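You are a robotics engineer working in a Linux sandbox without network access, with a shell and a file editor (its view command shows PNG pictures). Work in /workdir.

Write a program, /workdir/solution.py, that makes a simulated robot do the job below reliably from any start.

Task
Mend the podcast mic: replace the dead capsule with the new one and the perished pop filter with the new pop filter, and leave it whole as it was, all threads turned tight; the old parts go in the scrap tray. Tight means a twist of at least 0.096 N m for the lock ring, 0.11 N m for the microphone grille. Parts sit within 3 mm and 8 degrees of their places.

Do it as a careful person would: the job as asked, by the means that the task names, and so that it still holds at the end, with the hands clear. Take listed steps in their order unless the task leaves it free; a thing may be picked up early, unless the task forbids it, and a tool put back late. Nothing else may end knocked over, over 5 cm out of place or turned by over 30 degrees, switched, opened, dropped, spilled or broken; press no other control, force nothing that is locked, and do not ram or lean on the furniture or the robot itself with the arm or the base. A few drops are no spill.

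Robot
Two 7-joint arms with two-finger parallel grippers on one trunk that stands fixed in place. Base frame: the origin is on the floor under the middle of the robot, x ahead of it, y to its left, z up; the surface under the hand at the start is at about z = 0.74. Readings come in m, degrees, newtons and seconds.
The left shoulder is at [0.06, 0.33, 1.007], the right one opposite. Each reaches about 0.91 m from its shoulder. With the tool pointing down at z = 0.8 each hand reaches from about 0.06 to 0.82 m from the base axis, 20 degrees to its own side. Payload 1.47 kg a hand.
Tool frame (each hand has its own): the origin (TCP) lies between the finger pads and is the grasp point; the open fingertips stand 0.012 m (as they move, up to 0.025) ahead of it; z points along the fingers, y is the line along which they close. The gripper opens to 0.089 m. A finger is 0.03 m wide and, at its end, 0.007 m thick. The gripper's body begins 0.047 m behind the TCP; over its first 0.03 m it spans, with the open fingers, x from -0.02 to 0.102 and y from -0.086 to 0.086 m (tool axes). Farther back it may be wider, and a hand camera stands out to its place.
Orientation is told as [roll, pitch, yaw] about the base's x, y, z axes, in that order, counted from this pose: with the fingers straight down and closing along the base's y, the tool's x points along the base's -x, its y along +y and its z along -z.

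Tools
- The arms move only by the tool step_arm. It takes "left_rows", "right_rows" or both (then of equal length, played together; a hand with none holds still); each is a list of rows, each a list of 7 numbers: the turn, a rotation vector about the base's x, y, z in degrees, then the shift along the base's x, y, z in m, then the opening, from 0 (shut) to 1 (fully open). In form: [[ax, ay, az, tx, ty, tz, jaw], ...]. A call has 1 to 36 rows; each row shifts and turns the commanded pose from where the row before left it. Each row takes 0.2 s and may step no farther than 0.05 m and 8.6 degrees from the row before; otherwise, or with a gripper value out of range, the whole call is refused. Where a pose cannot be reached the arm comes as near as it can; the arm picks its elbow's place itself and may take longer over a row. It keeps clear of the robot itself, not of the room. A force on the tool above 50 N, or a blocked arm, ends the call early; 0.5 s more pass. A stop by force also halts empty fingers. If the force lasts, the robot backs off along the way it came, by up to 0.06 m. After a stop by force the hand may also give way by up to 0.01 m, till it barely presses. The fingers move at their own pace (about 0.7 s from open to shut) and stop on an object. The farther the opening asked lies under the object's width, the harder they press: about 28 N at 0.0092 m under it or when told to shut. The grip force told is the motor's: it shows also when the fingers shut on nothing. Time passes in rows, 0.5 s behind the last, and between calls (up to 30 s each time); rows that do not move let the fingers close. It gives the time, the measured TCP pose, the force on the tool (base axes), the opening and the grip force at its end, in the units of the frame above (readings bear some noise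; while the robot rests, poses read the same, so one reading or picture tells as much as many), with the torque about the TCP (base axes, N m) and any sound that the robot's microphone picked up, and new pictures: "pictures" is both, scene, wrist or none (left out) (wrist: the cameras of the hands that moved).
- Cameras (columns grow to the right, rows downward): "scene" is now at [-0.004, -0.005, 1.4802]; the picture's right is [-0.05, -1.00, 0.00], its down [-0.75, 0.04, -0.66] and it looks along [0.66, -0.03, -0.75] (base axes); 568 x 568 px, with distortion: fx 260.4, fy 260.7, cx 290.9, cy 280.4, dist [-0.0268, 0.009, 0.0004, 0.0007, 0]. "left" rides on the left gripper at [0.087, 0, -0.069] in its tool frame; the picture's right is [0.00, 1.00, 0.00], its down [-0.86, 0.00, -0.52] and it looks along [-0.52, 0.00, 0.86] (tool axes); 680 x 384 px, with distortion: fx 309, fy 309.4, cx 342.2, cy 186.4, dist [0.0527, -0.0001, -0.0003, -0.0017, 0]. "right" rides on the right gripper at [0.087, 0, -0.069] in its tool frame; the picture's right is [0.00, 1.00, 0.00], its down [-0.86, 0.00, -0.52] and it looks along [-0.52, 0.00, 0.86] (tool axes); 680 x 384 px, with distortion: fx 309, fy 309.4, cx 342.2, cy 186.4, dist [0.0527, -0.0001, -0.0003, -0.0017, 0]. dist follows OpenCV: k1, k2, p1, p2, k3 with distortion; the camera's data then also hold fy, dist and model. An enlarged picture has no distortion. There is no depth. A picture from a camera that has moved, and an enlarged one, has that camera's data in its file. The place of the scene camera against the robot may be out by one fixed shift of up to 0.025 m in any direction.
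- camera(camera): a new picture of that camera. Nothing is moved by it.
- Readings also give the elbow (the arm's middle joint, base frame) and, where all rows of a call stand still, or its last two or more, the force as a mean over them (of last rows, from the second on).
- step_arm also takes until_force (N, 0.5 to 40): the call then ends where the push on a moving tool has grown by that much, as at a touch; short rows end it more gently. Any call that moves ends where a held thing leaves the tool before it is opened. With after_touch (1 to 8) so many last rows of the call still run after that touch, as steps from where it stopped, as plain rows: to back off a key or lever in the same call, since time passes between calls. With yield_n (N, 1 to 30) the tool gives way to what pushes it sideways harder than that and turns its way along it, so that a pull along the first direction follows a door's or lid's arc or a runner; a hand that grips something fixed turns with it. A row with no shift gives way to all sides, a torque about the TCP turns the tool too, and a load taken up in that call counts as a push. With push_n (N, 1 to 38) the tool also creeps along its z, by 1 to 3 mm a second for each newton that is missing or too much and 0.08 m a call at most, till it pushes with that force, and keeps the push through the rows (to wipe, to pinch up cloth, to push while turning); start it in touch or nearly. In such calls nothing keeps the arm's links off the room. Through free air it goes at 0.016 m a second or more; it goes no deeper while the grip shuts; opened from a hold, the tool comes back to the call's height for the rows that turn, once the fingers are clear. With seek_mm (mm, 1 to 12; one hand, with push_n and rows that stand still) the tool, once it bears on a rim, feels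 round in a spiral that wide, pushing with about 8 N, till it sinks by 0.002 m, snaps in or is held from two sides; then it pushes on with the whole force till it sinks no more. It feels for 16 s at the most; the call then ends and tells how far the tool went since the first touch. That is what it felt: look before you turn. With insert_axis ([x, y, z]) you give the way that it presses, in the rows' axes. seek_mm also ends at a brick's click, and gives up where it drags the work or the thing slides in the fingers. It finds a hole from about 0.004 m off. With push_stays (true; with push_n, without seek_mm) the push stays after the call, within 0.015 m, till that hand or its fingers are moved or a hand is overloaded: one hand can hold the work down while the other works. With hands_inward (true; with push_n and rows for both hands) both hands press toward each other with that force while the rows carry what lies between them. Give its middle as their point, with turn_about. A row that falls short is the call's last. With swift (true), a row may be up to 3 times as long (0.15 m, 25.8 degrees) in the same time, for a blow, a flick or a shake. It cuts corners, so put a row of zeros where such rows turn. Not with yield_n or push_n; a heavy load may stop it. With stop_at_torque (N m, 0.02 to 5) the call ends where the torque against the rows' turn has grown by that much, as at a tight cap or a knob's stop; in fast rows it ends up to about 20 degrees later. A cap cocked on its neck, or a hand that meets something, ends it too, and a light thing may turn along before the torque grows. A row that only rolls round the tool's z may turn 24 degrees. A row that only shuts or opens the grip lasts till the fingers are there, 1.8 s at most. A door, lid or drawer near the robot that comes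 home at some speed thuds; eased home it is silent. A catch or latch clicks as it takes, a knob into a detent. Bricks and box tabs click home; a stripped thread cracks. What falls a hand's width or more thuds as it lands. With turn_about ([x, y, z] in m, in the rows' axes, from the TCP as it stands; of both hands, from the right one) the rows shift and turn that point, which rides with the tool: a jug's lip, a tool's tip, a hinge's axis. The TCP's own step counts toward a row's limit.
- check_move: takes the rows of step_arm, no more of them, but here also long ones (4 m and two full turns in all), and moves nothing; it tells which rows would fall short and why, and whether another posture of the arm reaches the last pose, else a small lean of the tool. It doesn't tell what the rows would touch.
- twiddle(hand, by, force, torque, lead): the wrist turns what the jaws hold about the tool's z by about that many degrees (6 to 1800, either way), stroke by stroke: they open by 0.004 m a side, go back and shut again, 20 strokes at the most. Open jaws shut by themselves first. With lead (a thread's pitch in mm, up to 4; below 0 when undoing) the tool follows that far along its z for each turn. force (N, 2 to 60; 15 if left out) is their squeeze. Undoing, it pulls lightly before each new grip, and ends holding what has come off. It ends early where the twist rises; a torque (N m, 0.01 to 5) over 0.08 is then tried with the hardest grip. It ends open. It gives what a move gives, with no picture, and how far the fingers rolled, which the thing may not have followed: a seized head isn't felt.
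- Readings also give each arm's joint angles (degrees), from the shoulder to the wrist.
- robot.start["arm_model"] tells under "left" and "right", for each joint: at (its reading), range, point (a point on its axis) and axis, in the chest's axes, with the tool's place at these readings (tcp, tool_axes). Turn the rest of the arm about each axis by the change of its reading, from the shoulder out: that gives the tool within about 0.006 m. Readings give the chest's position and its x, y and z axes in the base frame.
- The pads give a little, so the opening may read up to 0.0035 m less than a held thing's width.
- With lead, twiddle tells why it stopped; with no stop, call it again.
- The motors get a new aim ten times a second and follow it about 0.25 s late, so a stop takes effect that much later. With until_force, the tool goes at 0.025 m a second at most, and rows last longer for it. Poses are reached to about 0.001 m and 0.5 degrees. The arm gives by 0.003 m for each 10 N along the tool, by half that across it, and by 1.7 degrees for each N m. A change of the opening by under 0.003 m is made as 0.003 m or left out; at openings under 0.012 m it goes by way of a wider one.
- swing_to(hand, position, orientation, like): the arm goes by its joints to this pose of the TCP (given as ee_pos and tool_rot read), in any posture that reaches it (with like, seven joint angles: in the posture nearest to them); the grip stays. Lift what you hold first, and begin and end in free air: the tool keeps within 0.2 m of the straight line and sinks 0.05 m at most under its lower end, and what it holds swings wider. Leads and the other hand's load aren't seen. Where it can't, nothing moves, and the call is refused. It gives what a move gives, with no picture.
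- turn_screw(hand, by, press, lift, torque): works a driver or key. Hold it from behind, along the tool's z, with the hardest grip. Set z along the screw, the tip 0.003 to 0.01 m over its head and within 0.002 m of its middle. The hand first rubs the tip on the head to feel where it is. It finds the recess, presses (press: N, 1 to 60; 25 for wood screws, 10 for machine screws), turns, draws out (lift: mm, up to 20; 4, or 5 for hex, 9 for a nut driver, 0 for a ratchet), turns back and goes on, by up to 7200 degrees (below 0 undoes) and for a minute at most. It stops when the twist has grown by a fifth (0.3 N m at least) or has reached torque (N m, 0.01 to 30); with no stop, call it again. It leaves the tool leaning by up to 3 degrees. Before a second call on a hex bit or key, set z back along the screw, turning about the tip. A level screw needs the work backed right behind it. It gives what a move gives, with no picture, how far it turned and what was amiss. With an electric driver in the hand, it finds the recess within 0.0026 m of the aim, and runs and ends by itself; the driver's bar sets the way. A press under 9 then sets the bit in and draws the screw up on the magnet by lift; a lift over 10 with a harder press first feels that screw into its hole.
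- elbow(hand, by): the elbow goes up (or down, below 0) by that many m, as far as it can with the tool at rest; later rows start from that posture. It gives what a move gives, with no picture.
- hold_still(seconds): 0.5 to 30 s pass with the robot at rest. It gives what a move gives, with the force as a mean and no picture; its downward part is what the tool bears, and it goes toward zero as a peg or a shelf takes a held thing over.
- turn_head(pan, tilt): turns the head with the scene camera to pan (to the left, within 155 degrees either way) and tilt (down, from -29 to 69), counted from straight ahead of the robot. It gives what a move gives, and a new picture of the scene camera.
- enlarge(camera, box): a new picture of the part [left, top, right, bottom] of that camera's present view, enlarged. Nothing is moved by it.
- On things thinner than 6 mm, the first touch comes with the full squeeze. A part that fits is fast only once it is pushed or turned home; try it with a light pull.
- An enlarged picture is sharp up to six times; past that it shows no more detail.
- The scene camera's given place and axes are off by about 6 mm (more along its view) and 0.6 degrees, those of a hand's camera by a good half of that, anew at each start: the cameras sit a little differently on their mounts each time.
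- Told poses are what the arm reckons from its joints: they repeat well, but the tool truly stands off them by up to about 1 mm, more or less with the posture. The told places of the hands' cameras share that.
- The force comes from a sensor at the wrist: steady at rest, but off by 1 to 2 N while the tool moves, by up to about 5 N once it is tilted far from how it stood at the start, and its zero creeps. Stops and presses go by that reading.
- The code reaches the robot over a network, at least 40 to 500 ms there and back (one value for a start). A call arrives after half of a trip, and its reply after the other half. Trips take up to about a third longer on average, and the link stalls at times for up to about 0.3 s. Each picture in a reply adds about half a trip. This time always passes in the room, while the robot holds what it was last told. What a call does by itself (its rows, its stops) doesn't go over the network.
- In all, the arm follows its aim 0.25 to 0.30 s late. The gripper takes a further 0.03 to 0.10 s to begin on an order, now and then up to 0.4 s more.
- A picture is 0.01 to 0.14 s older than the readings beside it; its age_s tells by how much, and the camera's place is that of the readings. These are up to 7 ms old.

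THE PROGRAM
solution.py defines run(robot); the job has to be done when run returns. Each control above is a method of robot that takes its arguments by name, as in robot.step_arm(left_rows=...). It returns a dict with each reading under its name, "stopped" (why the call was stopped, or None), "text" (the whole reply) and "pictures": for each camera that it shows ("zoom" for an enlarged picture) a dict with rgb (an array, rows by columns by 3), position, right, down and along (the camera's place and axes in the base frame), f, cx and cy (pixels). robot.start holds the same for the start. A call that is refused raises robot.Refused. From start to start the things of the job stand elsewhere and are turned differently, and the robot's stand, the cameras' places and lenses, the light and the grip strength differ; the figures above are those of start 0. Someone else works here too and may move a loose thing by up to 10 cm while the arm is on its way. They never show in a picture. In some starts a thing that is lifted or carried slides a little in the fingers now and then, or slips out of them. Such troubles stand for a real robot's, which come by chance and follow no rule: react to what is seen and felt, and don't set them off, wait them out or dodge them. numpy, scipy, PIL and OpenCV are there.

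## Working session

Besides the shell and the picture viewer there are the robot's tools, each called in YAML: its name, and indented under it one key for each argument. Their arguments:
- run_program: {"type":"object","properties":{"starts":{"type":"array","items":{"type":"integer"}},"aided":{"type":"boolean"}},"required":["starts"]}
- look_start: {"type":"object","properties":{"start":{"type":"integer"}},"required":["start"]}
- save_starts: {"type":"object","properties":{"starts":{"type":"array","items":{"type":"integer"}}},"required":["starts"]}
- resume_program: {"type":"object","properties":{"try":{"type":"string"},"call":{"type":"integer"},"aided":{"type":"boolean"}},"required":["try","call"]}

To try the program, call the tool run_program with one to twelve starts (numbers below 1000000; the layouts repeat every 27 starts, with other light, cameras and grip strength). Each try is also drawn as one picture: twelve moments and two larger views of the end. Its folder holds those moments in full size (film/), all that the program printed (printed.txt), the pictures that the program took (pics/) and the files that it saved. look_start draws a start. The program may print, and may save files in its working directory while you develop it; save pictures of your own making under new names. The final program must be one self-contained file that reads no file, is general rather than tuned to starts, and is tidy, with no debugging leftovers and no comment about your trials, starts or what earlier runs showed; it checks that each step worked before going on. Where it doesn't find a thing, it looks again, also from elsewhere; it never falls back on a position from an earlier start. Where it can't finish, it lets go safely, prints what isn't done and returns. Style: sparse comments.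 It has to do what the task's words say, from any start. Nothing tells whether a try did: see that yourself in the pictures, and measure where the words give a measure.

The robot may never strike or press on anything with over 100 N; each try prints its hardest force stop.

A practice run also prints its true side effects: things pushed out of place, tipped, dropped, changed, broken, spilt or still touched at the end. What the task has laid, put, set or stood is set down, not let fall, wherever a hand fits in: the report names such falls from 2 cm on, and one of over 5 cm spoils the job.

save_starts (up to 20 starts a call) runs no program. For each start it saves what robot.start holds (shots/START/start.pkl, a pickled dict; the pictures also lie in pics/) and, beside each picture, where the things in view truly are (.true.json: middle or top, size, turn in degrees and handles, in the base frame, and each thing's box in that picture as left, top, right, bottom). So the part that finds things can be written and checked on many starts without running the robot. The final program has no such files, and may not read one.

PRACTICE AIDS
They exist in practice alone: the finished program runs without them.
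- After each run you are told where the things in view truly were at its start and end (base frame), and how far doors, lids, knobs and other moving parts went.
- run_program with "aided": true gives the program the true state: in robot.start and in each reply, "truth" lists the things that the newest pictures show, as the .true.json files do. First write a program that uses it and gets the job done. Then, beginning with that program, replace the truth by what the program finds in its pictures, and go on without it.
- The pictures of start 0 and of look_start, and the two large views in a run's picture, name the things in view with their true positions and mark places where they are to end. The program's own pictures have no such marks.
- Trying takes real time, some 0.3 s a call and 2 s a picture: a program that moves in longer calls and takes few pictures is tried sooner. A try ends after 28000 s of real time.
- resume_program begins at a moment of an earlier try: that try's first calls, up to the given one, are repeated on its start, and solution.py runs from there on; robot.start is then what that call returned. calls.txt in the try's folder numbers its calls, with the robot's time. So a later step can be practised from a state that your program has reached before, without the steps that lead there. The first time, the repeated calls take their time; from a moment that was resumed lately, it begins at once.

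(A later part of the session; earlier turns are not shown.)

```bash
cd /workdir/dev; cat p4_job.py
```

```text
class Job:
    def __init__(self, robot):
        self.left, self.right = self.hands = [Hand(robot, side) for side in SHOULDER]
        self.parts = parts()
        (self.foam, self.grille, self.old_filter, self.cap, self.lock, self.damper,
         self.old_capsule, self.new_capsule, self.new_filter) = self.parts
        self.stack = list(self.parts[6::-1])
        self.mic = self.tray = self.worker = None
        self.free = np.zeros(GRID.shape[:2], bool)

    # What stands where

    def on_mic(self, part):
        return Body(part.shape, at(self.mic, part.seat))

    def mic_bodies(self, but=None):
        frame = [Body(shape, at(self.mic, z)) for shape, z in ((STAND, TABLE), (NECK, TABLE), (HEAD, 0.826))]
        return frame + [self.on_mic(part) for part in self.stack if part is not but]

    def bodies(self, but=None):
        return self.mic_bodies(but) + [part.body for part in self.parts if part.body and part is not but]

    def in_view(self, hand, but=None):
        return self.bodies(but) + ([hand.carried] if hand.load not in (None, but) else [])

    def note_table(self, hand, view):
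        """Bring the map of the bare mat and the tray's place up to date."""
        hiding = self.in_view(hand)
        colours = view.sample(grid_at(TABLE), hiding) - hand.mat
        self.free = np.where(np.isnan(colours[..., 0]) | is_shade(colours), self.free, is_mat(colours))
        self.tray = tray_in(view, hand.mat, hiding) or self.tray

    def room(self):
        """How far the mat is bare round each place, leaving out what only looks like it elsewhere."""
        room = ndimage.distance_transform_edt(self.free) * GRID_STEP
        patches, _ = ndimage.label(room > 0.01)
        return room * (patches > 0) * np.isin(patches, patches[np.linalg.norm(GRID - self.mic, axis=-1) < 0.11])

    def on_table(self, xy):
        outline = cv2.convexHull(np.vstack([GRID[self.room() > 0], self.mic]).astype(np.float32))
        return cv2.pointPolygonTest(outline, (float(xy[0]), float(xy[1])), True) > -0.025

    def look_round(self, hand, ahead):
        hand.opening, views = FULL_OPENING, []
        if hand.aim[2] < 0.99:
            hand.go(hand.within_reach(at(hand.aim, 1.0)))
        for y in (0.14, 0.38):
            hand.go([ahead, hand.sign * y, 1.03], yaw=0, lean=0, settle=1)
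            views.append(hand.look())
        hand.mat, hand.resting = mat_colour(views), True
        return [(view, hand.mat) for view in views]

    def survey(self):
        """Find the mic by its windshield and stand, then the tray, the bare mat and the new parts."""
        for ahead in (0.40, 0.48, 0.32):
            seen = self.look_round(self.left, ahead) + self.look_round(self.right, ahead)
            stands = [view.locate(Body(STAND, at(xy, TABLE)), LEVEL, 0.06, count=4)
                      for view, mat in seen for score, xy in spots(view, mat, self.foam, 0.875)[:2] if score > 0.25]
            stand, quality = max(stands, key=lambda fit: fit[1], default=(None, 0))
            if quality > 0.25:
                break
        else:
            raise Trouble("the mic is not in view")
        self.mic = stand.foot[:2]
        hiding = self.mic_bodies() + [self.on_mic(self.foam).shifted(0.015 * heading(a)) for a in range(0, 360, 90)]
        trays = [tray_in(view, mat, hiding) for view, mat in seen]
        self.tray = min(filter(None, trays), key=lambda tray: tray[0], default=None)
        self.free = np.any([is_mat(view.sample(grid_at(TABLE), hiding) - mat) for view, mat in seen], 0)
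        for part in (self.new_capsule, self.new_filter):
            self.spot(self.right, part)

    def calibrate(self, hand):
        """Seen from three sides, the mic gives its own place and how the camera sits on the hand."""
        views, hand.correction = [], np.zeros(6)
        for turn in (0, 90, 180):
            self.travel(hand, hand.within_reach(at(self.mic, 0.955)), hand.yaw_at(self.mic, turn))
            views.append(hand.zoom(at(self.mic, 0.80), 0.1))
        feet = [view.locate(self.on_mic(self.foam), np.eye(3), 0.02, count=2)[0].foot for view in views]
        ways = np.vstack([np.hstack([LEVEL.T, -view.tool]) for view in views])
        rough = np.linalg.lstsq(ways, np.concatenate(feet - UP * self.foam.seat), rcond=None)[0]
        bodies = [Body(STAND, at(rough, TABLE)), Body(FOAM, at(rough, self.foam.seat))]
        hand.correction, (stand, foam) = calibrate(views, bodies, np.r_[rough[2:], 0, 0, 0])
        self.mic = stand.foot[:2]
        for view in views:
            view.correct(hand.correction)
            found, quality = view.fit(stand, LEVEL, others=self.mic_bodies()[1:])
            if quality < 0.55 or max(norm(self.mic - body.foot[:2]) for body in (found, foam)) > 0.002:
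                raise Trouble("the mic is not where it was seen")

    def get_ready(self):
        self.survey()
        spare = {hand: hand.spare_reach(at(self.mic, 0.95)) for hand in self.hands}
        self.worker = self.right if spare[self.right] > min(0.04, spare[self.left]) else self.left
        for hand in sorted(self.hands, key=lambda hand: hand is self.worker):
            self.calibrate(hand)

    # Getting about

    def safe_height(self, hand):
        return max(body.foot[2] + body.shape.height for body in self.mic_bodies()) + 0.012 + hand.hang

    def travel(self, hand, goal, yaw, lean=0.0):
        """Go up, over the mic and down to the goal, the other hand being out of the way."""
        for other in self.hands:
            if other is not hand:
                self.rest(other)
        self.fly(hand, goal, yaw, lean)

    def fly(self, hand, goal, yaw, lean=0.0):
        hand.resting = False
        if norm((goal - hand.aim)[:2]) > 0.02 or abs(yaw - hand.yaw) > 10 or lean != hand.lean:
            z = self.safe_height(hand)
            if hand.aim[2] < z - 0.003:
                hand.go(hand.within_reach(at(hand.aim, z), hand.yaw, hand.lean))
            if abs(yaw - hand.yaw) > 80 and not hand.lean and norm(goal - hand.aim) > 0.003:
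                hand.go(yaw=yaw + np.clip(hand.azimuth(hand.aim) - hand.azimuth(goal), -60, 60))
            hand.raise_elbow()
            if goal[2] < z - 0.003:
                hand.go(hand.within_reach(at(goal, z), yaw, lean), yaw=yaw, lean=lean)
        if goal[2] < hand.low - 0.003:
            hand.go(hand.within_reach(at(goal, min(hand.low, hand.aim[2])), yaw, lean), yaw=yaw, lean=lean)
            hand.go(goal, settle=1, until_force=6)
        else:
            hand.go(goal, yaw=yaw, lean=lean, settle=1)

    def rest(self, hand):
        if not hand.resting:
            self.fly(hand, np.array([0.40, hand.sign * 0.38, 1.03]), hand.sign * 15)
            hand.resting = True

    def go_over_mic(self):
        """Bring the working hand over the mic, and see exactly where that stands now."""
        hand = self.worker
        for _ in range(4):
            self.travel(hand, at(self.mic, max(0.925, self.safe_height(hand))), hand.yaw_at(self.mic))
            stand, *others = self.in_view(hand)
            found, quality = hand.zoom(stand.middle, 0.085).locate(stand, LEVEL, 0.006, others, count=1)
            if quality < 0.6:
                found, quality = hand.look().locate(stand, LEVEL, 0.11, count=6)
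                self.mic = found.foot[:2] if quality > 0.2 else self.mic
                continue
            shift = found.foot[:2] - self.mic
            self.mic = self.mic + shift * (1 if norm(shift) > 0.0006 else 0.4)
            if norm(shift) < 0.004:
                return
        raise Trouble("the mic is not in view")

    def way_in(self, hand, part, foot, leans=(0.0,)):
        """The TCP, yaw and lean with which the hand gets at a part standing there, clear of all else."""
        others, points, ways = self.bodies(part), gripper_points(part.wide), []
        for lean in leans:
            for turn in range(-10, 310, 20):
                yaw = hand.yaw_at(foot, turn)
                tcp = foot + part.hold * UP - 0.02 * np.sin(np.radians(lean)) * heading(yaw)
                if hand.spare_reach(tcp + 0.05 * UP, yaw, lean) > -0.003:
                    room = min(body.distance(tcp + points @ tool_axes(yaw, lean).T) for body in others)
                    ways.append((min(room, 0.01) - 2e-5 * abs(turn - 10) - 3e-4 * lean, room, tcp, yaw, lean))
        _, room, *way = max(ways, key=lambda way: way[0], default=(0, 0))
        return way if room > 0.002 else None

    def parking_costs(self, part, hands):
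        """How poorly each place on the mat suits a part that these hands are to reach."""
        room, distance = self.room(), np.linalg.norm(GRID - self.mic, axis=-1)
        fits = (room > part.shape.radius + 0.015) & (distance > 0.105)
        cost = distance + np.maximum(0, GRID[..., 0] - self.mic[0])
        cost += 6 * np.maximum(0, 0.14 - distance) + 3 * np.maximum(0, part.shape.radius + 0.045 - room)
        for other in self.parts:
            if other.body and other is not part:
                apart = np.linalg.norm(GRID - other.body.middle[:2], axis=-1) - other.shape.radius - part.shape.radius
                fits &= apart > 0.02
                cost += 5 * np.maximum(0, 0.05 - apart)
        for hand in hands:
            fits &= hand.spare_reach(grid_at(0.85)) > 0.01
        return np.where(fits, cost, np.inf)

    def tray_costs(self):
        """How poorly each place suits as one in the tray, beside what is in it already."""
        _, middle, long_side = self.tray
        room = self.inside_tray(GRID)
        cost = np.abs(np.linalg.norm(GRID - middle, axis=-1) - 0.02) + 0.05 * (GRID - middle) @ long_side
        cost += 3 * np.maximum(0, 0.05 - room) + 5 * np.maximum(0, 0.005 - self.left.spare_reach(grid_at(0.84)))
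        for other in (self.old_capsule, self.old_filter):
            if other.body:
                cost += 8 * np.maximum(0, 0.048 - np.linalg.norm(GRID - other.body.middle[:2], axis=-1))
        return np.where(room > 0.025, cost, np.inf)

    def inside_tray(self, xy):
        """How far inside the tray's rim."""
        _, middle, long_side = self.tray
        sides = np.array([long_side, [-long_side[1], long_side[0]]])
        return (TRAY_SIZE / 2 - np.abs((xy - middle) @ sides.T)).min(-1)

    # Parts on the table

    def looks_like(self, hand, view, part, body):
        colours = view.colours_of(body, self.in_view(hand, part))
        if len(colours) < 6:
            return False
        colour = np.median(colours, 0)
        grain_fits = colour[3] > 0.1 if part is self.grille else colour[3] < 0.14
        return grain_fits and same_hue(colour, hand.mat, part.colour)

    def sight(self, hand, part, reach=0.012, known=True):
        """Look closely where a part is thought to stand; tells whether it does, and notes its exact place."""
        view = hand.zoom(part.body.middle, max(part.shape.radius, part.shape.height / 2) + reach + 0.008)
        others = self.in_view(hand, part)
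        body, quality = view.locate(part.body, LEVEL, reach, others)
        ring = np.array([body.foot + (part.shape.radius + 0.005) * heading(a) for a in range(0, 360, 15)])
        around = view.sample(ring, [body]) - hand.mat
        level = BOARD if np.sum(around[:, 0] > 0.2) > np.sum(around[:, 0] <= 0.2) else TABLE
        if abs(level - body.foot[2]) > 0.003:
            ray = body.middle - view.eye
            body, quality = view.fit(body.shifted(ray * (level - body.foot[2]) / ray[2]), LEVEL, others=others)
        if quality < (0.45 if part is self.grille else 0.6) or not (known or self.looks_like(hand, view, part, body)):
            return False
        part.body = body
        return True

    def spot(self, hand, part):
        """Look for a part from where the hand is; tells whether it was found."""
        part.body = None
        view = hand.look()
        self.note_table(hand, view)
        found = spots(view, hand.mat, part, TABLE + part.shape.height / 2, self.in_view(hand))
        found = [spot for spot in found if self.on_table(spot[1])]
        if part.near is not None:
            found.sort(key=lambda spot: norm(spot[1] - part.near) - spot[0])
        for _, xy in found[:3]:
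            part.body = Body(part.shape, at(xy, TABLE))
            if self.sight(hand, part, 0.015, known=False):
                return True
        part.body = None
        return False

    def find(self, hand, part):
        """Search for a part that is not where it was last seen: from here, then from all over the table."""
        if part.body:
            part.near = part.body.middle[:2]
            if self.spot(hand, part):
                return
        lookouts = [self.mic + offset for offset in ((-0.08, -0.25), (-0.12, 0), (-0.08, 0.25), (0.03, -0.12))]
        for lookout in [part.near] * (part.near is not None) + lookouts:
            hand = self.left if lookout[1] > 0.1 else self.right if lookout[1] < -0.1 else hand
            self.travel(hand, hand.within_reach(at(lookout, 1.0)), hand.yaw_at(lookout))
            if self.spot(hand, part):
                return
        raise Trouble(f"the {part.name} is not in view")

    def close_on(self, hand, part):
        hand.jaws(part.squeeze)
        if hand.gap > part.width + 0.0015:
            hand.jaws(part.squeeze)
        if not part.width - 0.0045 < hand.gap < part.width + 0.004:
            raise Trouble(f"the fingers did not get hold of the {part.name}")

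    def pick(self, hand, part):
        """Take a part from the table; tells whether this hand could get at it."""
        if part.body is None:
            self.find(hand, part)
        for _ in range(4):
            way = self.way_in(hand, part, part.body.foot, (0.0, 10.0, 20.0))
            if way is None:
                return False
            tcp, yaw, lean = way
            hand.opening = part.wide
            self.travel(hand, tcp + 0.05 * UP, yaw, lean)
            expected = part.body.foot
            if not self.sight(hand, part):
                self.find(hand, part)
            if norm(part.body.foot - expected) < 0.012:
                break
        else:
            part.body = None
            raise Trouble(f"the {part.name} does not stay put")
        tcp = tcp + part.body.foot - expected
        if norm(part.body.foot - expected) > 0.002:
            hand.go(at(tcp, hand.aim[2]))
        expected = part.body.foot
        if hand.lower(tcp[2], 5, tcp) and hand.position[2] > tcp[2] + 0.003 or not self.sight(hand, part, 0.004):
            raise Trouble(f"the fingers are not round the {part.name}")
        if norm((tcp + part.body.foot - expected - hand.position)[:2]) > 0.0012:
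            hand.go(tcp + part.body.foot - expected)
        self.close_on(hand, part)
        across = hand.axes[:, 1]
        stood, part.body = part.body, None
        hand.take(part, stood.shifted(across * ((hand.position - stood.foot) @ across)))
        hand.go(hand.aim + 0.02 * UP, step=0.007)
        return True

    def inspect(self, hand):
        """See that the hand still has its part, and how far that has slid down; tells whether it hangs true."""
        part, reach = hand.load, 0.007 + hand.load.shape.height / 6
        expected = hand.carried.shifted(-reach / 2 * UP)
        view = hand.zoom(expected.middle, part.shape.height / 2 + 0.03)
        body, quality = view.locate(expected, [UP], reach, tilts=[hand.axes[:, 1]])
        if part.soft and not (quality > 0.4 and self.looks_like(hand, view, part, body)):
            hand.lose()
        if quality < 0.4:
            return False
        slid = body.middle[2] - hand.carried.middle[2]
        if abs(slid) > 0.0012:
            hand.take(part, hand.carried.shifted(slid * UP))
        return body.tilt < (8 if part.soft else 5)

    def set_down(self, hand, costs, level):
        """Stand the part in the hand on the place of least cost, after a look at it."""
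        part, cell = hand.load, None
        for _ in range(6):
            cost = costs().ravel()
            if cell is not None and cost[cell] < cost.min() + 0.04:
                break
            cell = cost.argmin()
            way = self.way_in(hand, part, at(GRID.reshape(-1, 2)[cell], level), (hand.lean,))
            if way is None or np.isinf(cost[cell]):
                raise Trouble(f"there is no room for the {part.name}")
            tcp, yaw, lean = way
            self.travel(hand, hand.within_reach(at(tcp, self.safe_height(hand)), yaw, lean), yaw, lean)
            self.note_table(hand, hand.look())
        else:
            raise Trouble(f"no place stays free for the {part.name}")
        self.inspect(hand)
        hand.go(at(tcp, hand.low))
        z = level + hand.hang
        hand.lower(z - (0.004 if part.soft else 0.008), 3)
        if hand.position[2] > z + 0.012:
            raise Trouble(f"something is in the way of the {part.name}")
        part.body, hand.load = Body(part.shape, at(hand.carried.middle, level)), None
        hand.jaws(part.wide - 0.004)
        hand.go(at(hand.aim, level + part.hold + 0.05), settle=1)
        if not self.sight(hand, part, 0.006):
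            self.find(hand, part)

    def park(self, hand, takers):
        part = hand.load
        self.set_down(hand, lambda: self.parking_costs(part, [hand, *takers]), TABLE)

    def fetch(self, hand, part):
        """Get a part into this hand; one that it cannot get at upright is first brought nearer."""
        for _ in range(3):
            if hand.load is part:
                return
            if part.body is None:
                self.find(hand, part)
            direct = self.way_in(hand, part, part.body.foot)
            for taker in [hand] if direct else sorted(self.hands, key=lambda h: -h.spare_reach(part.body.foot)):
                if self.pick(taker, part):
                    if taker is not hand or taker.lean:
                        self.park(taker, [hand])
                    break
        if hand.load is not part:
            part.body = None
            raise Trouble(f"the {part.name} is out of reach")

    def scrap(self, part):
        if self.tray is None:
            self.rest(self.left)
            self.note_table(self.left, self.left.look())
        if self.tray is None:
            raise Trouble("the scrap tray is not in view")
        if part.body and self.inside_tray(part.body.middle[:2]) > 0.012:
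            return
        self.fetch(self.left, part)
        self.set_down(self.left, self.tray_costs, TRAY_FLOOR)
        if self.inside_tray(part.body.middle[:2]) < 0.012:
            raise Trouble(f"the {part.name} is not in the tray")

    # Work on the mic

    def seen_on_mic(self, part):
        """How far above its seat the part sits on the mic, or None if it is not there."""
        hand, body = self.worker, self.on_mic(part)
        view = hand.zoom(body.middle, max(0.035, 0.7 * part.shape.height))
        others, across = self.in_view(hand, part), hand.axes[:, 1]
        found, quality = view.locate(body.shifted(0.003 * UP), [UP], 0.008, others, also=[across])
        if quality < 0.5 or norm(found.foot[:2] - self.mic) > 0.003 or not self.looks_like(hand, view, part, found):
            return None
        return found.foot[2] - part.seat

    def stroke_ends(self):
        return sorted(self.worker.yaw_at(self.mic, turn) for turn in (0, 305))

    def regrip(self, part, yaw):
        hand = self.worker
        hand.jaws(part.width + 0.011)
        hand.go(at(self.mic, hand.aim[2]), yaw=yaw)
        self.close_on(hand, part)

    def twist(self, part, degrees, **options):
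        hand = self.worker
        return hand.move(at(self.mic, hand.aim[2] + part.pitch * degrees / 360), yaw=hand.yaw + degrees, **options)

    def unscrew(self, part):
        hand, (first, last) = self.worker, self.stroke_ends()
        for stroke in range(7):
            self.regrip(part, first)
            self.twist(part, last - first)
            if stroke >= 3 and not hand.move(hand.aim + 0.006 * UP, step=0.003, until_force=5):
                return
        raise Trouble(f"the {part.name} does not come off its thread")

    def screw(self, part):
        """Run the thread down in strokes, then tighten by feel."""
        hand, (last, first), turned = self.worker, self.stroke_ends(), 0.0
        self.regrip(part, first)
        idle, seated = hand.read("moment")[2], False
        while not seated:
            if turned > 1900:
                raise Trouble(f"the {part.name} does not take its thread")
            if hand.yaw - last < 10:
                self.regrip(part, first)
            before, fast = hand.yaw, turned < 950
            degrees = min(hand.yaw - last, 960 - turned if fast else 240)
            seated = self.twist(part, -degrees, roll=23.5 if fast else 8, stop_at_torque=0.25 if fast else 0.13)
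            turned += before - hand.yaw
        if hand.yaw - last < 35:
            self.regrip(part, hand.yaw + 60)
        for _ in range(12):
            hand.move(yaw=hand.yaw - 3, settle=1)
            if hand.read("moment")[2] - idle > 0.24:
                return turned
        raise Trouble(f"the {part.name} is not tight")

    def loosen_filter(self):
        """It takes a hard squeeze to pull its rim free, but only a light grip leaves the cap inside it behind."""
        hand = self.worker
        idle, seated = hand.read("ft_force")[2], hand.position[2]
        hand.jaws(0.02, settle=3)
        for _ in range(4):
            hand.move(hand.aim + 0.002 * UP, step=0.001, settle=1)
            if hand.position[2] > seated + 0.0015 and idle - hand.read("ft_force")[2] < 3:
                break
        hand.restart()

    def pull_off(self, part):
        hand = self.worker
        hand.opening = part.wide
        self.go_over_mic()
        if hand.lower(part.seat + part.hold, 6, self.mic):
            raise Trouble(f"something is in the way of the {part.name}")
        if part is self.old_filter:
            self.loosen_filter()
        if part.pitch:
            self.unscrew(part)
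        else:
            self.close_on(hand, part)
        gripped = hand.position
        self.stack.remove(part)
        hand.take(part, Body(part.shape, gripped - part.hold * UP))
        guard = {} if part.soft else {"until_force": 8}
        if hand.move(at(self.mic, self.safe_height(hand) - 0.01), step=0.005, **guard):
            hand.move(gripped, step=0.003)
            self.stack.append(part)
            hand.load = None
            raise Trouble(f"the {part.name} is stuck")
        hand.go(at(self.mic, self.safe_height(hand) + 0.005), settle=1)
        self.inspect(hand)

    def take_off(self, part):
        hand, scrap = self.worker, part in (self.old_filter, self.old_capsule)
        if part not in self.stack and part.body is None and not hand.load:
            self.go_over_mic()
            if self.seen_on_mic(part) is None:
                self.find(hand, part)
            else:
                self.stack.append(part)
        if part in self.stack:
            self.pull_off(part)
        if hand.load and scrap and hand is self.left:
            self.scrap(part)
        elif hand.load:
            self.park(hand, self.hands if scrap else [])

    def insert(self, part):
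        """Lower the part in the hand onto its seat, or onto the start of its thread."""
        hand = self.worker
        goal = at(self.mic, part.seat + 2.9 * part.pitch) + hand.position - hand.carried.foot
        hand.go(at(goal, hand.aim[2]))
        for _ in range(4):
            hand.lower(goal[2] - 0.002, 3 if part is self.new_filter else 6)
            if hand.position[2] - goal[2] < (0.008 if part is self.foam else 0.0015):
                return
            caught = hand.position[2]
            hand.play([hand.row()] * 2, push_n=5, seek_mm=2.5)
            hand.restart()
            if hand.position[2] > caught - 0.0015:
                hand.move(at(goal, caught + 0.0015))
        raise Trouble(f"the {part.name} does not go onto the mic")

    def press_home(self, part):
        hand = self.worker
        hand.jaws(0.0)
        hand.lower(part.seat + part.shape.height + fingertip(0) - 0.001, 6, self.mic)
        hand.go(at(self.mic, self.safe_height(hand) + 0.01))
        hand.jaws(part.wide, settle=1)

    def put_on(self, part):
        hand = self.worker
        if part in self.stack:
            self.take_off(part)
        self.fetch(hand, part)
        self.go_over_mic()
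        if not self.inspect(hand):
            raise Trouble(f"the {part.name} has shifted in the fingers")
        self.insert(part)
        self.stack.append(part)
        hand.load = None
        if part.pitch:
            self.screw(part)
        hand.jaws(part.wide)
        hand.go(at(self.mic, self.safe_height(hand) + 0.01), settle=1)
        high = self.seen_on_mic(part)
        if part is self.foam and high is not None and high > 0.0012:
            self.press_home(part)
            high = self.seen_on_mic(part)
        if high is None or abs(high) > 0.003:
            raise Trouble(f"the {part.name} does not sit right")

    # The whole job

    def recover(self):
        """Get both hands empty and clear after a step that went wrong."""
        for hand in self.hands:
            if hand.resting or self.worker is None:
                continue
            hand.restart()
            try:
                if hand.load:
                    self.inspect(hand)
                    hand.go(hand.within_reach(at(hand.aim, self.safe_height(hand)), hand.yaw, hand.lean), step=0.01)
                    self.park(hand, self.hands)
            except Trouble as trouble:
                print(f"Trouble: {trouble}")
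            if not hand.load:
                hand.jaws(min(FULL_OPENING, hand.gap + 0.012))
                hand.move(hand.within_reach(at(hand.aim, self.safe_height(hand)), hand.yaw, hand.lean), step=0.015)

    def attempt(self, step, *arguments):
        for tries_left in range(5, -1, -1):
            try:
                return step(*arguments)
            except Trouble as trouble:
                print(f"Trouble: {trouble}")
                self.recover()
                if not tries_left:
                    raise

    def steps(self):
        off = self.parts[:7]
        on = self.new_capsule, self.damper, self.lock, self.cap, self.new_filter, self.grille, self.foam
        return ([("find the mic", self.get_ready)]
                + [(f"take off the {part.name}", self.take_off, part) for part in off]
                + [(f"scrap the {part.name}", self.scrap, part) for part in (self.old_capsule, self.old_filter)]
                + [(f"fit the {part.name}", self.put_on, part) for part in on])


def run(robot):
    job = Job(robot)
    steps = job.steps()
    try:
        while steps:
            job.attempt(*steps[0][1:])
            steps.pop(0)
        print("The mic is mended.")
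    except Trouble:
        print("Not done: " + "; ".join(step[0] for step in steps))
    for hand in job.hands:
        job.rest(hand)
```

```bash
cd /workdir/dev; cat debug.py debug2.py res.py mk2.sh build.sh off.py load.py odd.sh lg.sh dsheet.py
```

```text
# ---- debug layer ----
import pickle as _pickle, sys as _sys, time as _time, traceback as _tb, builtins as _b
class Spy:
    def __init__(s, robot):
        s.r = robot; s.start = robot.start; s.Refused = robot.Refused; s.truth = {}; s.now = {}; s.data = []; s.n = 0
        s.log = open('log.txt', 'w'); s.t = 0; s.last = robot.start; s.up('start', {}, robot.start); s.cpu = _time.process_time()
    def note(s, *a):
        s.log.write('# ' + ' '.join(str(np.round(x, 4).tolist()) if isinstance(x, (np.ndarray, float)) else str(x) for x in a) + '\n'); s.log.flush()
    def where(s):
        f = _sys._getframe(2); names = []
        while f:
            if f.f_code.co_name not in ('<lambda>', 'call', 'run', '_run', '<module>', 'play', 'up') and 'solution' in f.f_code.co_filename: names.append(f.f_code.co_name)
            f = f.f_back
        return '<'.join(names[:6])
    def up(s, name, k, r):
        t = r.get('truth')
        if t is not None:
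            s.now = {x['name']: x for x in (t['things'] if isinstance(t, dict) else t)}; s.truth.update(s.now)
        s.t = r.get('t', s.t); s.last = {**s.last, **{a: b for a, b in r.items() if a != 'pictures'}}
        side = 'left' if 'left_rows' in k or k.get('hand') == 'left' or k.get('camera') == 'left' else 'right'
        d = ''
        for key, v in k.items():
            if key.endswith('_rows'):
                a = np.array(v); d += ' n%d turn%s shift%s jaw%.4f' % (len(a), np.round(a[:, :3].sum(0), 1).tolist(), np.round(a[:, 3:6].sum(0) * 1000, 1).tolist(), a[-1, 6] * 0.089)
            elif key not in ('hand', 'camera'): d += ' %s=%s' % (key, v)
        L = s.last; g = lambda n: L.get(side + '_' + n)
        line = '%d %.1f %s %s%s' % (s.n, s.t, name, side[0].upper(), d)
        if name not in ('camera', 'enlarge'):
            line += ' -> p%s r%s F%s M%s gap%s g%s j%s' % (g('ee_pos'), g('tool_rot'), g('ft_force'), g('moment'), g('finger_gap'), g('gripper_force'), [round(x) for x in g('joint angles')])
        if r.get('stopped'): line += ' STOP ' + str(r['stopped'])
        extra = {a: r[a] for a in r if a not in s.start and 'joints allow' not in a and 'mean' not in a and not any(w in a for w in ('taken', 'times'))}
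        if extra and name != 'start': line += ' EXTRA ' + str(extra)
        for cam, p in (r.get('pictures') or {}).items():
            line += ' pic%d' % len(s.data)
            s.data.append(dict(tag=s.where() + ' ' + cam, pic=p, truth=dict(s.now), all=dict(s.truth), side=side, pos=np.array(g('ee_pos')), rot=np.array(g('tool_rot')), gap=g('finger_gap'), t=s.t, call=s.n))
        s.log.write(line.replace(', ', ',') + ' @' + s.where() + '\n'); s.log.flush(); s.n += 1
        return r
    def __getattr__(s, n):
        def call(**k): return s.up(n, k, getattr(s.r, n)(**k))
        return call
    def save(s):
        for d in s.data:
            d['pic'] = {**d['pic'], 'rgb': cv2.imencode('.png', d['pic']['rgb'])[1]}
        _pickle.dump(s.data, open('data.pkl', 'wb'))
_view = Hand.view
def _hview(self, picture):
    self.robot.data[-1].update(mount=self.mount, correction=self.correction.copy(), mat=getattr(self, 'mat', None)); return _view(self, picture)
Hand.view = _hview
_run = run
def run(robot):
    global SPY
    SPY = Spy(robot)
    try:
        _run(SPY)
    except Exception:
        print(_tb.format_exc()[-1500:]); SPY.note(_tb.format_exc())
    print('t %.0f calls %d cpu %.0f' % (SPY.t, SPY.n, _time.process_time() - SPY.cpu)); SPY.save()

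_TN = {'grille': 'microphone grille'}
def _truth(part):
    t = SPY.now.get(_TN.get(part.name, part.name))
    return t
def _wrap(cls, name, after):
    f = getattr(cls, name)
    def g(self, *a, **k):
        try: r = f(self, *a, **k)
        except Trouble as e:
            SPY.note('!!', name, 'raised', e); raise
        try: after(self, r, *a, **k)
        except Exception as e: SPY.note('debug error', name, repr(e))
        return r
    setattr(cls, name, g)
_Q = []
def _loc(self, r, body, *a, **k): _Q.append('q%.2f d%s t%.1f' % (r[1], np.round((r[0].foot - body.foot) * 1000, 1).tolist(), r[0].tilt))
_wrap(View, 'locate', _loc)
def _ll(self, r, hand, view, part, body):
    c = view.colours_of(body, self.in_view(hand, part)) - hand.mat
    _Q.append('col%s n%d %s' % (np.round(np.median(c, 0).astype(float), 2).tolist() if len(c) else None, len(c), r))
_wrap(Job, 'looks_like', _ll)
def _q():
    s = ' | '.join(_Q); _Q.clear(); return s
def _err(part, body):
    t = _truth(part)
    if t is None or body is None: return 'truth? ' + ('unseen' if t is None else str((t['centre'], t['tilt'])))
    return 'err%s tilt%s' % (np.round((body.middle - t['centre']) * 1000, 1).tolist(), t['tilt'])
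_wrap(Job, 'sight', lambda s, r, hand, part, *a, **k: SPY.note('SIGHT', part.name, r, part.body.foot, _err(part, part.body), _q()))
_wrap(Job, 'inspect', lambda s, r, hand: SPY.note('INSPECT', hand.load.name, r, 'held', np.round(hand.held.foot * 1000, 1), _err(hand.load, hand.carried), _q()))
_wrap(Job, 'seen_on_mic', lambda s, r, part: SPY.note('ONMIC', part.name, r, _err(part, s.on_mic(part)), _q()))
def _mic(s):
    t = SPY.now.get('podcast mic'); return 'true %s yaw %s' % (t['centre'], t['yaw']) if t else ''
_wrap(Job, 'go_over_mic', lambda s, r: SPY.note('MIC', s.mic, _mic(s), _q()))
_wrap(Job, 'calibrate', lambda s, r, hand: SPY.note('CALIB', hand.side, hand.correction * 1000, s.mic, _mic(s), _q()))
_wrap(Job, 'survey', lambda s, r: SPY.note('SURVEY mic', s.mic, 'tray', *(s.tray or [None]), *[h.mat.astype(float) for h in s.hands]))
_wrap(Job, 'screw', lambda s, r, part: SPY.note('SCREW', part.name, r))
def _park(s, r, hand, *a):
    SPY.data.append(dict(tag='map', pic=dict(rgb=np.dstack([s.free * np.uint8(200)] * 3)), call=SPY.n))
_wrap(Job, 'park', _park)
_cal = calibrate
def calibrate(*a, **k):
    r = _cal(*a, **k); _Q.append('apart %s' % (np.round((r[1][0].foot - r[1][1].foot)[:2] * 1000, 1))); return r
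_att = Job.attempt
def _attempt(self, step, *a):
    SPY.note('==== STEP', step.__name__, *[p.name for p in a], 't', SPY.t, 'call', SPY.n); return _att(self, step, *a)
Job.attempt = _attempt
_STATES = {}
def _b2(b): return None if b is None else (b.foot.tolist(), b.axis.tolist())
def _state(j):
    return dict(mic=None if j.mic is None else np.array(j.mic).tolist(), tray=j.tray and (float(j.tray[0]), j.tray[1].tolist(), j.tray[2].tolist()), worker=j.worker and j.worker.side,
        free=np.packbits(j.free).tobytes(), stack=[p.name for p in j.stack], parts={p.name: (_b2(p.body), None if p.near is None else list(p.near)) for p in j.parts},
        hands=[dict(correction=h.correction.tolist(), mat=None if h.mat is None else h.mat.tolist(), resting=h.resting, load=h.load and h.load.name, held=_b2(h.held) if h.load else None, opening=float(h.opening)) for h in j.hands])
_att2 = Job.attempt
def _attempt2(self, step, *a):
    _STATES[SPY.n - 1] = (step.__name__, [p.name for p in a], _state(self)); _pickle.dump(_STATES, open('states.pkl', 'wb'))
    return _att2(self, step, *a)
Job.attempt = _attempt2
"""res.py RUN CALL : append a resume harness (state saved at that call) to solution.py"""
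import sys,glob,pickle,zlib,base64
S=pickle.load(open(sorted(glob.glob('/workdir/runs/%s*/states.pkl'%sys.argv[1]))[-1],'rb'))
if len(sys.argv)<3: print({k:v[:2] for k,v in S.items()}); sys.exit()
s=S[int(sys.argv[2])]
open('/workdir/solution.py','a').write('''
import zlib as _z, base64 as _64
_STEP, _ARGS, _S = _pickle.loads(_z.decompress(_64.b64decode(%r)))
_steps = Job.steps
def _rsteps(j):
    P = {p.name: p for p in j.parts}; B = lambda p, b: b and Body(p.shape, np.array(b[0]), np.array(b[1]))
    j.mic = np.array(_S['mic']); j.tray = _S['tray'] and tuple(np.array(v) for v in _S['tray']); j.worker = j.left if _S['worker'] == 'left' else j.right
    j.free = np.unpackbits(np.frombuffer(_S['free'], np.uint8))[:j.free.size].reshape(j.free.shape) > 0
    j.stack = [P[n] for n in _S['stack']]
    for n, (b, near) in _S['parts'].items(): P[n].body = B(P[n], b); P[n].near = None if near is None else np.array(near)
    for h, d in zip(j.hands, _S['hands']):
        h.correction = np.array(d['correction']); h.mat = np.array(d['mat']); h.resting = d['resting']; h.opening = d['opening']
        h.load = d['load'] and P[d['load']]; h.held = B(h.load, d['held']); h.slipped_at = h.position
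    steps = _steps(j); i = [(s[1].__name__, [p.name for p in s[2:]]) for s in steps].index((_STEP, _ARGS))
    return steps[i:i + %d]
Job.steps = _rsteps
'''%(base64.b64encode(zlib.compress(pickle.dumps(s))).decode(), int(sys.argv[3]) if len(sys.argv)>3 else 99))
print(s[:2])
#!/bin/sh
# base+vision+shapes+hand + stdin + debug
cd /workdir; (cat dev/p1_base.py dev/p2_vision.py dev/shapes.py dev/p3_hand.py; cat; cat dev/debug.py) > solution.py; python3 -m py_compile solution.py
#!/bin/sh
# build.sh [dbg]
cd /workdir/dev; cat p1_base.py p2_vision.py shapes.py p3_hand.py p4_job.py > ../solution.py
[ "$1" = dbg ] && cat debug.py debug2.py >> ../solution.py
python3 -m py_compile ../solution.py && wc -l ../solution.py
"""offline helpers"""
import sys,os,json,glob; sys.path.insert(0,'/workdir/dev')
from load import load
from PIL import Image
for f in ('p1_base','p2_vision','shapes'):
    if os.path.exists(f'/workdir/dev/{f}.py'): exec(compile(open(f'/workdir/dev/{f}.py').read(),f,'exec'))
np.set_printoptions(precision=2,suppress=True,linewidth=170)
CAMERA=np.array([0.087,0,-0.069]); CAMERA_AXES=np.array([[0.0,1.0,0.0],[-0.855,0.0,-0.5186],[-0.5186,0.0,0.855]])
def view(d,c=None):
    c=d.get('correction',np.zeros(6)) if c is None else c
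    r=d['rot']; return View(d['pic'],d['pos'],tool_axes(r[2],-r[1],r[0]),d['gap'],d.get('mount',(CAMERA,CAMERA_AXES.T)),c)
def draw(v,bodies,others=(),gain=1.6,up=1,crop=None,text=''):
    im=np.clip(v.rgb*gain,0,255).astype(np.uint8)
    if up!=1: im=cv2.resize(im,None,fx=up,fy=up,interpolation=cv2.INTER_CUBIC)
    for b in bodies:
        P,N=v.edges(b,[o for o in list(bodies)+list(others) if o is not b])
        for u in v.project(P): cv2.circle(im,tuple(((u+.5)*up*8-4).round().astype(int)),8,(255,0,255),-1,cv2.LINE_AA,3)
    if crop is not None:
        c=(v.project(bodies[0].middle)*up).astype(int); h=int(crop*v.scale(bodies[0].middle)*up)
        im=cv2.resize(cv2.getRectSubPix(im,(2*h,2*h),(float(c[0]),float(c[1]))),(440,440),interpolation=cv2.INTER_AREA)
    cv2.putText(im,text,(3,14),0,0.45,(255,255,0),1)
    return im
def sheet(ims,cols=3,name='a',w=None):
    if w: ims=[cv2.resize(i,(w,int(i.shape[0]*w/i.shape[1])),interpolation=cv2.INTER_AREA) for i in ims]
    h=max(i.shape[0] for i in ims); w=max(i.shape[1] for i in ims)
    W=np.zeros((h*((len(ims)+cols-1)//cols),w*min(cols,len(ims)),3),np.uint8)
    for k,i in enumerate(ims): W[h*(k//cols):h*(k//cols)+i.shape[0],w*(k%cols):w*(k%cols)+i.shape[1]]=i
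    Image.fromarray(W).save(f'/workdir/pics/{name}.png')
XY=np.eye(3)[:2]
def rough(views,m):
    A=[];b=[]
    for v in views:
        v.correct(np.zeros(6)); f=v.search(Body(FOAM,at(m,0.846)),np.eye(3),0.02); f,q=v.fit(f,np.eye(3))
        A.append(np.hstack([np.eye(3)[:,:2],-v.tool])); b.append(f.foot-UP*0.846)
    p=np.linalg.lstsq(np.vstack(A),np.concatenate(b),rcond=None)[0]
    return p[:2],np.r_[p[2:],0,0,0]
def stats(v,b,others=()):
    P,N,T,W=v.match(b,others,0.0015); e=v.misfit(P,N,T)*1000
    L=(P-b.foot)@b.axes; out=np.sign(((v.project(P+0.001*(L*[1,1,0]/np.hypot(L[:,0],L[:,1])[:,None])@b.axes.T)-v.project(P))*N).sum(1))
    eye=(v.eye-b.foot)@b.axes; ang=np.abs(wrapped(np.degrees(np.arctan2(L[:,1],L[:,0])-np.arctan2(eye[1],eye[0]))))
    return np.c_[np.hypot(L[:,0],L[:,1])*1000,L[:,2]*1000,ang,-e*out,W]
def table(S,shape):
    S=np.vstack(S); used=np.zeros(len(S),bool)
    for r,z in shape.corners*1000:
        k=(abs(S[:,0]-r)<0.02)&(abs(S[:,1]-z)<0.02); used|=k
        if k.any(): print('  r%.1f z%.1f'%(r,z),' '.join('%3d:%5.2f(%d w%.1f)'%(a,np.median(S[j,3]),j.sum(),S[j,4].mean()) for a in range(0,180,30) for j in [k&(S[:,2]>=a)&(S[:,2]<a+30.01)] if j.any()))
    k=~used
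    if k.any(): print('  sides',' '.join('z%d:%5.2f(%d w%.1f)'%(a,np.median(S[j,3]),j.sum(),S[j,4].mean()) for a in range(0,70,8) for j in [k&(S[:,1]>=a)&(S[:,1]<a+8)] if j.any()))
import pickle,glob,cv2,numpy as np
def load(run):
    f=run if run.endswith('.pkl') else sorted(glob.glob('/workdir/runs/%s*/data.pkl'%run))[-1]
    D=pickle.load(open(f,'rb'))
    for d in D:
        if d['pic']['rgb'].ndim<3: d['pic']['rgb']=cv2.imdecode(d['pic']['rgb'],1)
    return D
#!/bin/sh
# odd.sh RUNPREFIX : unusual notes per run
for d in /workdir/runs/$1*/; do echo "== $(basename $d) $(tail -1 $d/printed.txt)"
awk '/^[0-9]/{n=$1; if($0~/heard/){match($0,/.heard.[^}]*/); print n, substr($0,RSTART,60)}; if($0~/passed its limit|blocked|left the tool/){match($0,/STOP.{0,90}/); print n, substr($0,RSTART,100), substr($0,index($0," @"),60)}} /^# (SIGHT.* False|INSPECT.* False|ONMIC.* None|!!|Traceback|debug)/{print n, substr($0,1,'${W:-210}')}' $d/log.txt; done
#!/bin/sh
# lg.sh RUN [from] [to] : compact log lines of calls from..to (with notes)
f=$(ls -d /workdir/runs/$1*/ | tail -1)log.txt
awk -v a=${2:-0} -v b=${3:-99999} '/^[0-9]/{n=$1} n>=a&&n<=b' $f | sed -e 's/step_arm/arm/; s/ turn\[-\?0.0,-\?0.0,-\?0.0\]//; s/ shift\[-\?0.0,-\?0.0,-\?0.0\]//; s/<attempt<_attempt//; s/<g</</g; s/<g</</g; s/<g$//; s/stopped in row/row/' | cut -c1-${W:-260}
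import sys,pickle,re
from PIL import Image,ImageDraw
from load import load
D=load(sys.argv[1]); pat=sys.argv[2]
cols=int(sys.argv[3]) if len(sys.argv)>3 else 3; w=int(sys.argv[4]) if len(sys.argv)>4 else 520
S=[(i,d) for i,d in enumerate(D) if re.search(pat,d['tag'])]
ims=[Image.fromarray(d['pic']['rgb']) for i,d in S]
ims=[i.resize((w,int(i.height*w/i.width))) for i in ims]
h=max(i.height for i in ims)
W=Image.new('RGB',(w*min(cols,len(ims)),h*((len(ims)+cols-1)//cols)))
for k,(im,(i,d)) in enumerate(zip(ims,S)):
    ImageDraw.Draw(im).text((4,4),'%d %s'%(i,d['tag']),fill=(255,255,0)); W.paste(im,(w*(k%cols),h*(k//cols)))
W.save('/workdir/pics/a.png'); print(len(S),W.size)
```

```bash
cd /workdir; ls runs | tail -16; ls runs/049_start12; cat runs/049_start12/printed.txt | head -20; grep -n "left the tool\|heard" runs/049_start12/log.txt runs/049_start8/log.txt | cut -c1-330
```

```text
046_start1
047_start0
047_start1
048_start0
048_start2
048_start3
048_start4
048_start5
048_start6
049_start10
049_start11
049_start12
049_start6
049_start7
049_start8
049_start9
calls.txt
data.pkl
film
film.png
log.txt
pics
printed.txt
solution.py
states.pkl
Trouble: the lock ring slipped out of the fingers
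Trouble: the lock ring is out of reach
Trouble: the lock ring is out of reach
Trouble: the lock ring is out of reach
Trouble: the right hand did not get to [ 0.751 -0.168  0.818]
Trouble: the right hand did not get to [ 0.751 -0.168  0.818]
Not done: fit the lock ring; fit the resonator cap; fit the new pop filter; fit the grille; fit the foam windshield
t 694 calls 398 cpu 106
runs/049_start12/log.txt:45:36 58.3 step_arm R n10 turn[0.0,0.0,0.0] shift[0.0,0.0,49.0] jaw0.0554 -> p[0.4785,-0.0233,0.8769] r[-0.1,0.0,21.0] F[-1.3,1.5,-0.6] M[-0.03,0.01,0.02] gap0.0552 g0.5 j[55,16,-20,113,7,52,-170] STOP stopped in row 1 (right hand): the held thing left the tool; the commanded pose is now the measured one
runs/049_start12/log.txt:264:214 378.9 step_arm L n1 turn[0.0,0.0,0.0] shift[0.0,0.0,0.0] jaw0.0346 -> p[0.4065,-0.234,0.7686] r[0.1,-0.1,-33.3] F[0.2,0.0,0.6] M[0.0,0.02,0.0] gap0.0348 g0.1 j[58,51,1,74,-1,55,-154] STOP stopped in row 1 (left hand): the held thing left the tool; the commanded pose is now the measured one EXTRA 
runs/049_start12/log.txt:338:271 477.7 step_arm R n5 turn[-0.0,0.0,0.0] shift[0.0,0.0,125.6] jaw0.0280 -> p[0.4096,0.1889,0.9134] r[0.0,0.0,51.1] F[0.1,0.2,0.1] M[-0.03,0.03,0.0] gap0.0279 g0.0 j[44,34,17,80,-10,67,-169] STOP stopped in row 5 (right hand): the held thing left the tool; the commanded pose is now the measured one 
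runs/049_start12/log.txt:340:272 478.9 step_arm R n1 turn[0.0,0.0,0.0] shift[0.0,0.0,0.0] jaw0.0399 -> p[0.4095,0.1885,0.9133] r[0.0,-0.1,51.1] F[0.1,0.2,0.2] M[-0.04,0.03,0.0] gap0.04 g0.1 j[43,34,17,80,-10,67,-169] EXTRA {'heard': 'thud'} @jaws<recover<attempt<_attempt<_attempt2
runs/049_start8/log.txt:45:36 61.1 step_arm R n10 turn[0.0,0.0,0.0] shift[0.0,0.0,49.0] jaw0.0554 -> p[0.6515,-0.0975,0.9121] r[0.0,0.0,6.5] F[0.2,0.0,-0.4] M[0.01,0.03,-0.01] gap0.0557 g1.1 j[38,38,-23,76,15,69,-173] STOP stopped in row 8 (right hand): the held thing left the tool; the commanded pose is now the measured one EXT
runs/049_start8/log.txt:232:187 334.0 step_arm L n3 turn[0.0,0.0,0.0] shift[0.0,0.0,20.0] jaw0.0140 -> p[0.5071,0.0787,0.8049] r[0.0,0.1,-4.5] F[-0.2,-0.3,-0.1] M[0.04,-0.02,0.0] gap0.0139 g0.1 j[40,22,-11,118,6,41,-159] STOP stopped in row 3 (left hand): the held thing left the tool; the commanded pose is now the measured one E
runs/049_start8/log.txt:271:218 384.9 step_arm L n1 turn[0.0,0.0,0.0] shift[0.0,0.0,0.0] jaw0.0346 -> p[0.5229,-0.0462,0.7688] r[0.2,0.1,-14.1] F[-0.4,-0.2,0.1] M[0.02,-0.04,0.0] gap0.0348 g0.1 j[44,39,-5,96,5,45,-158] STOP stopped in row 1 (left hand): the held thing left the tool; the commanded pose is now the measured one EXT
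```

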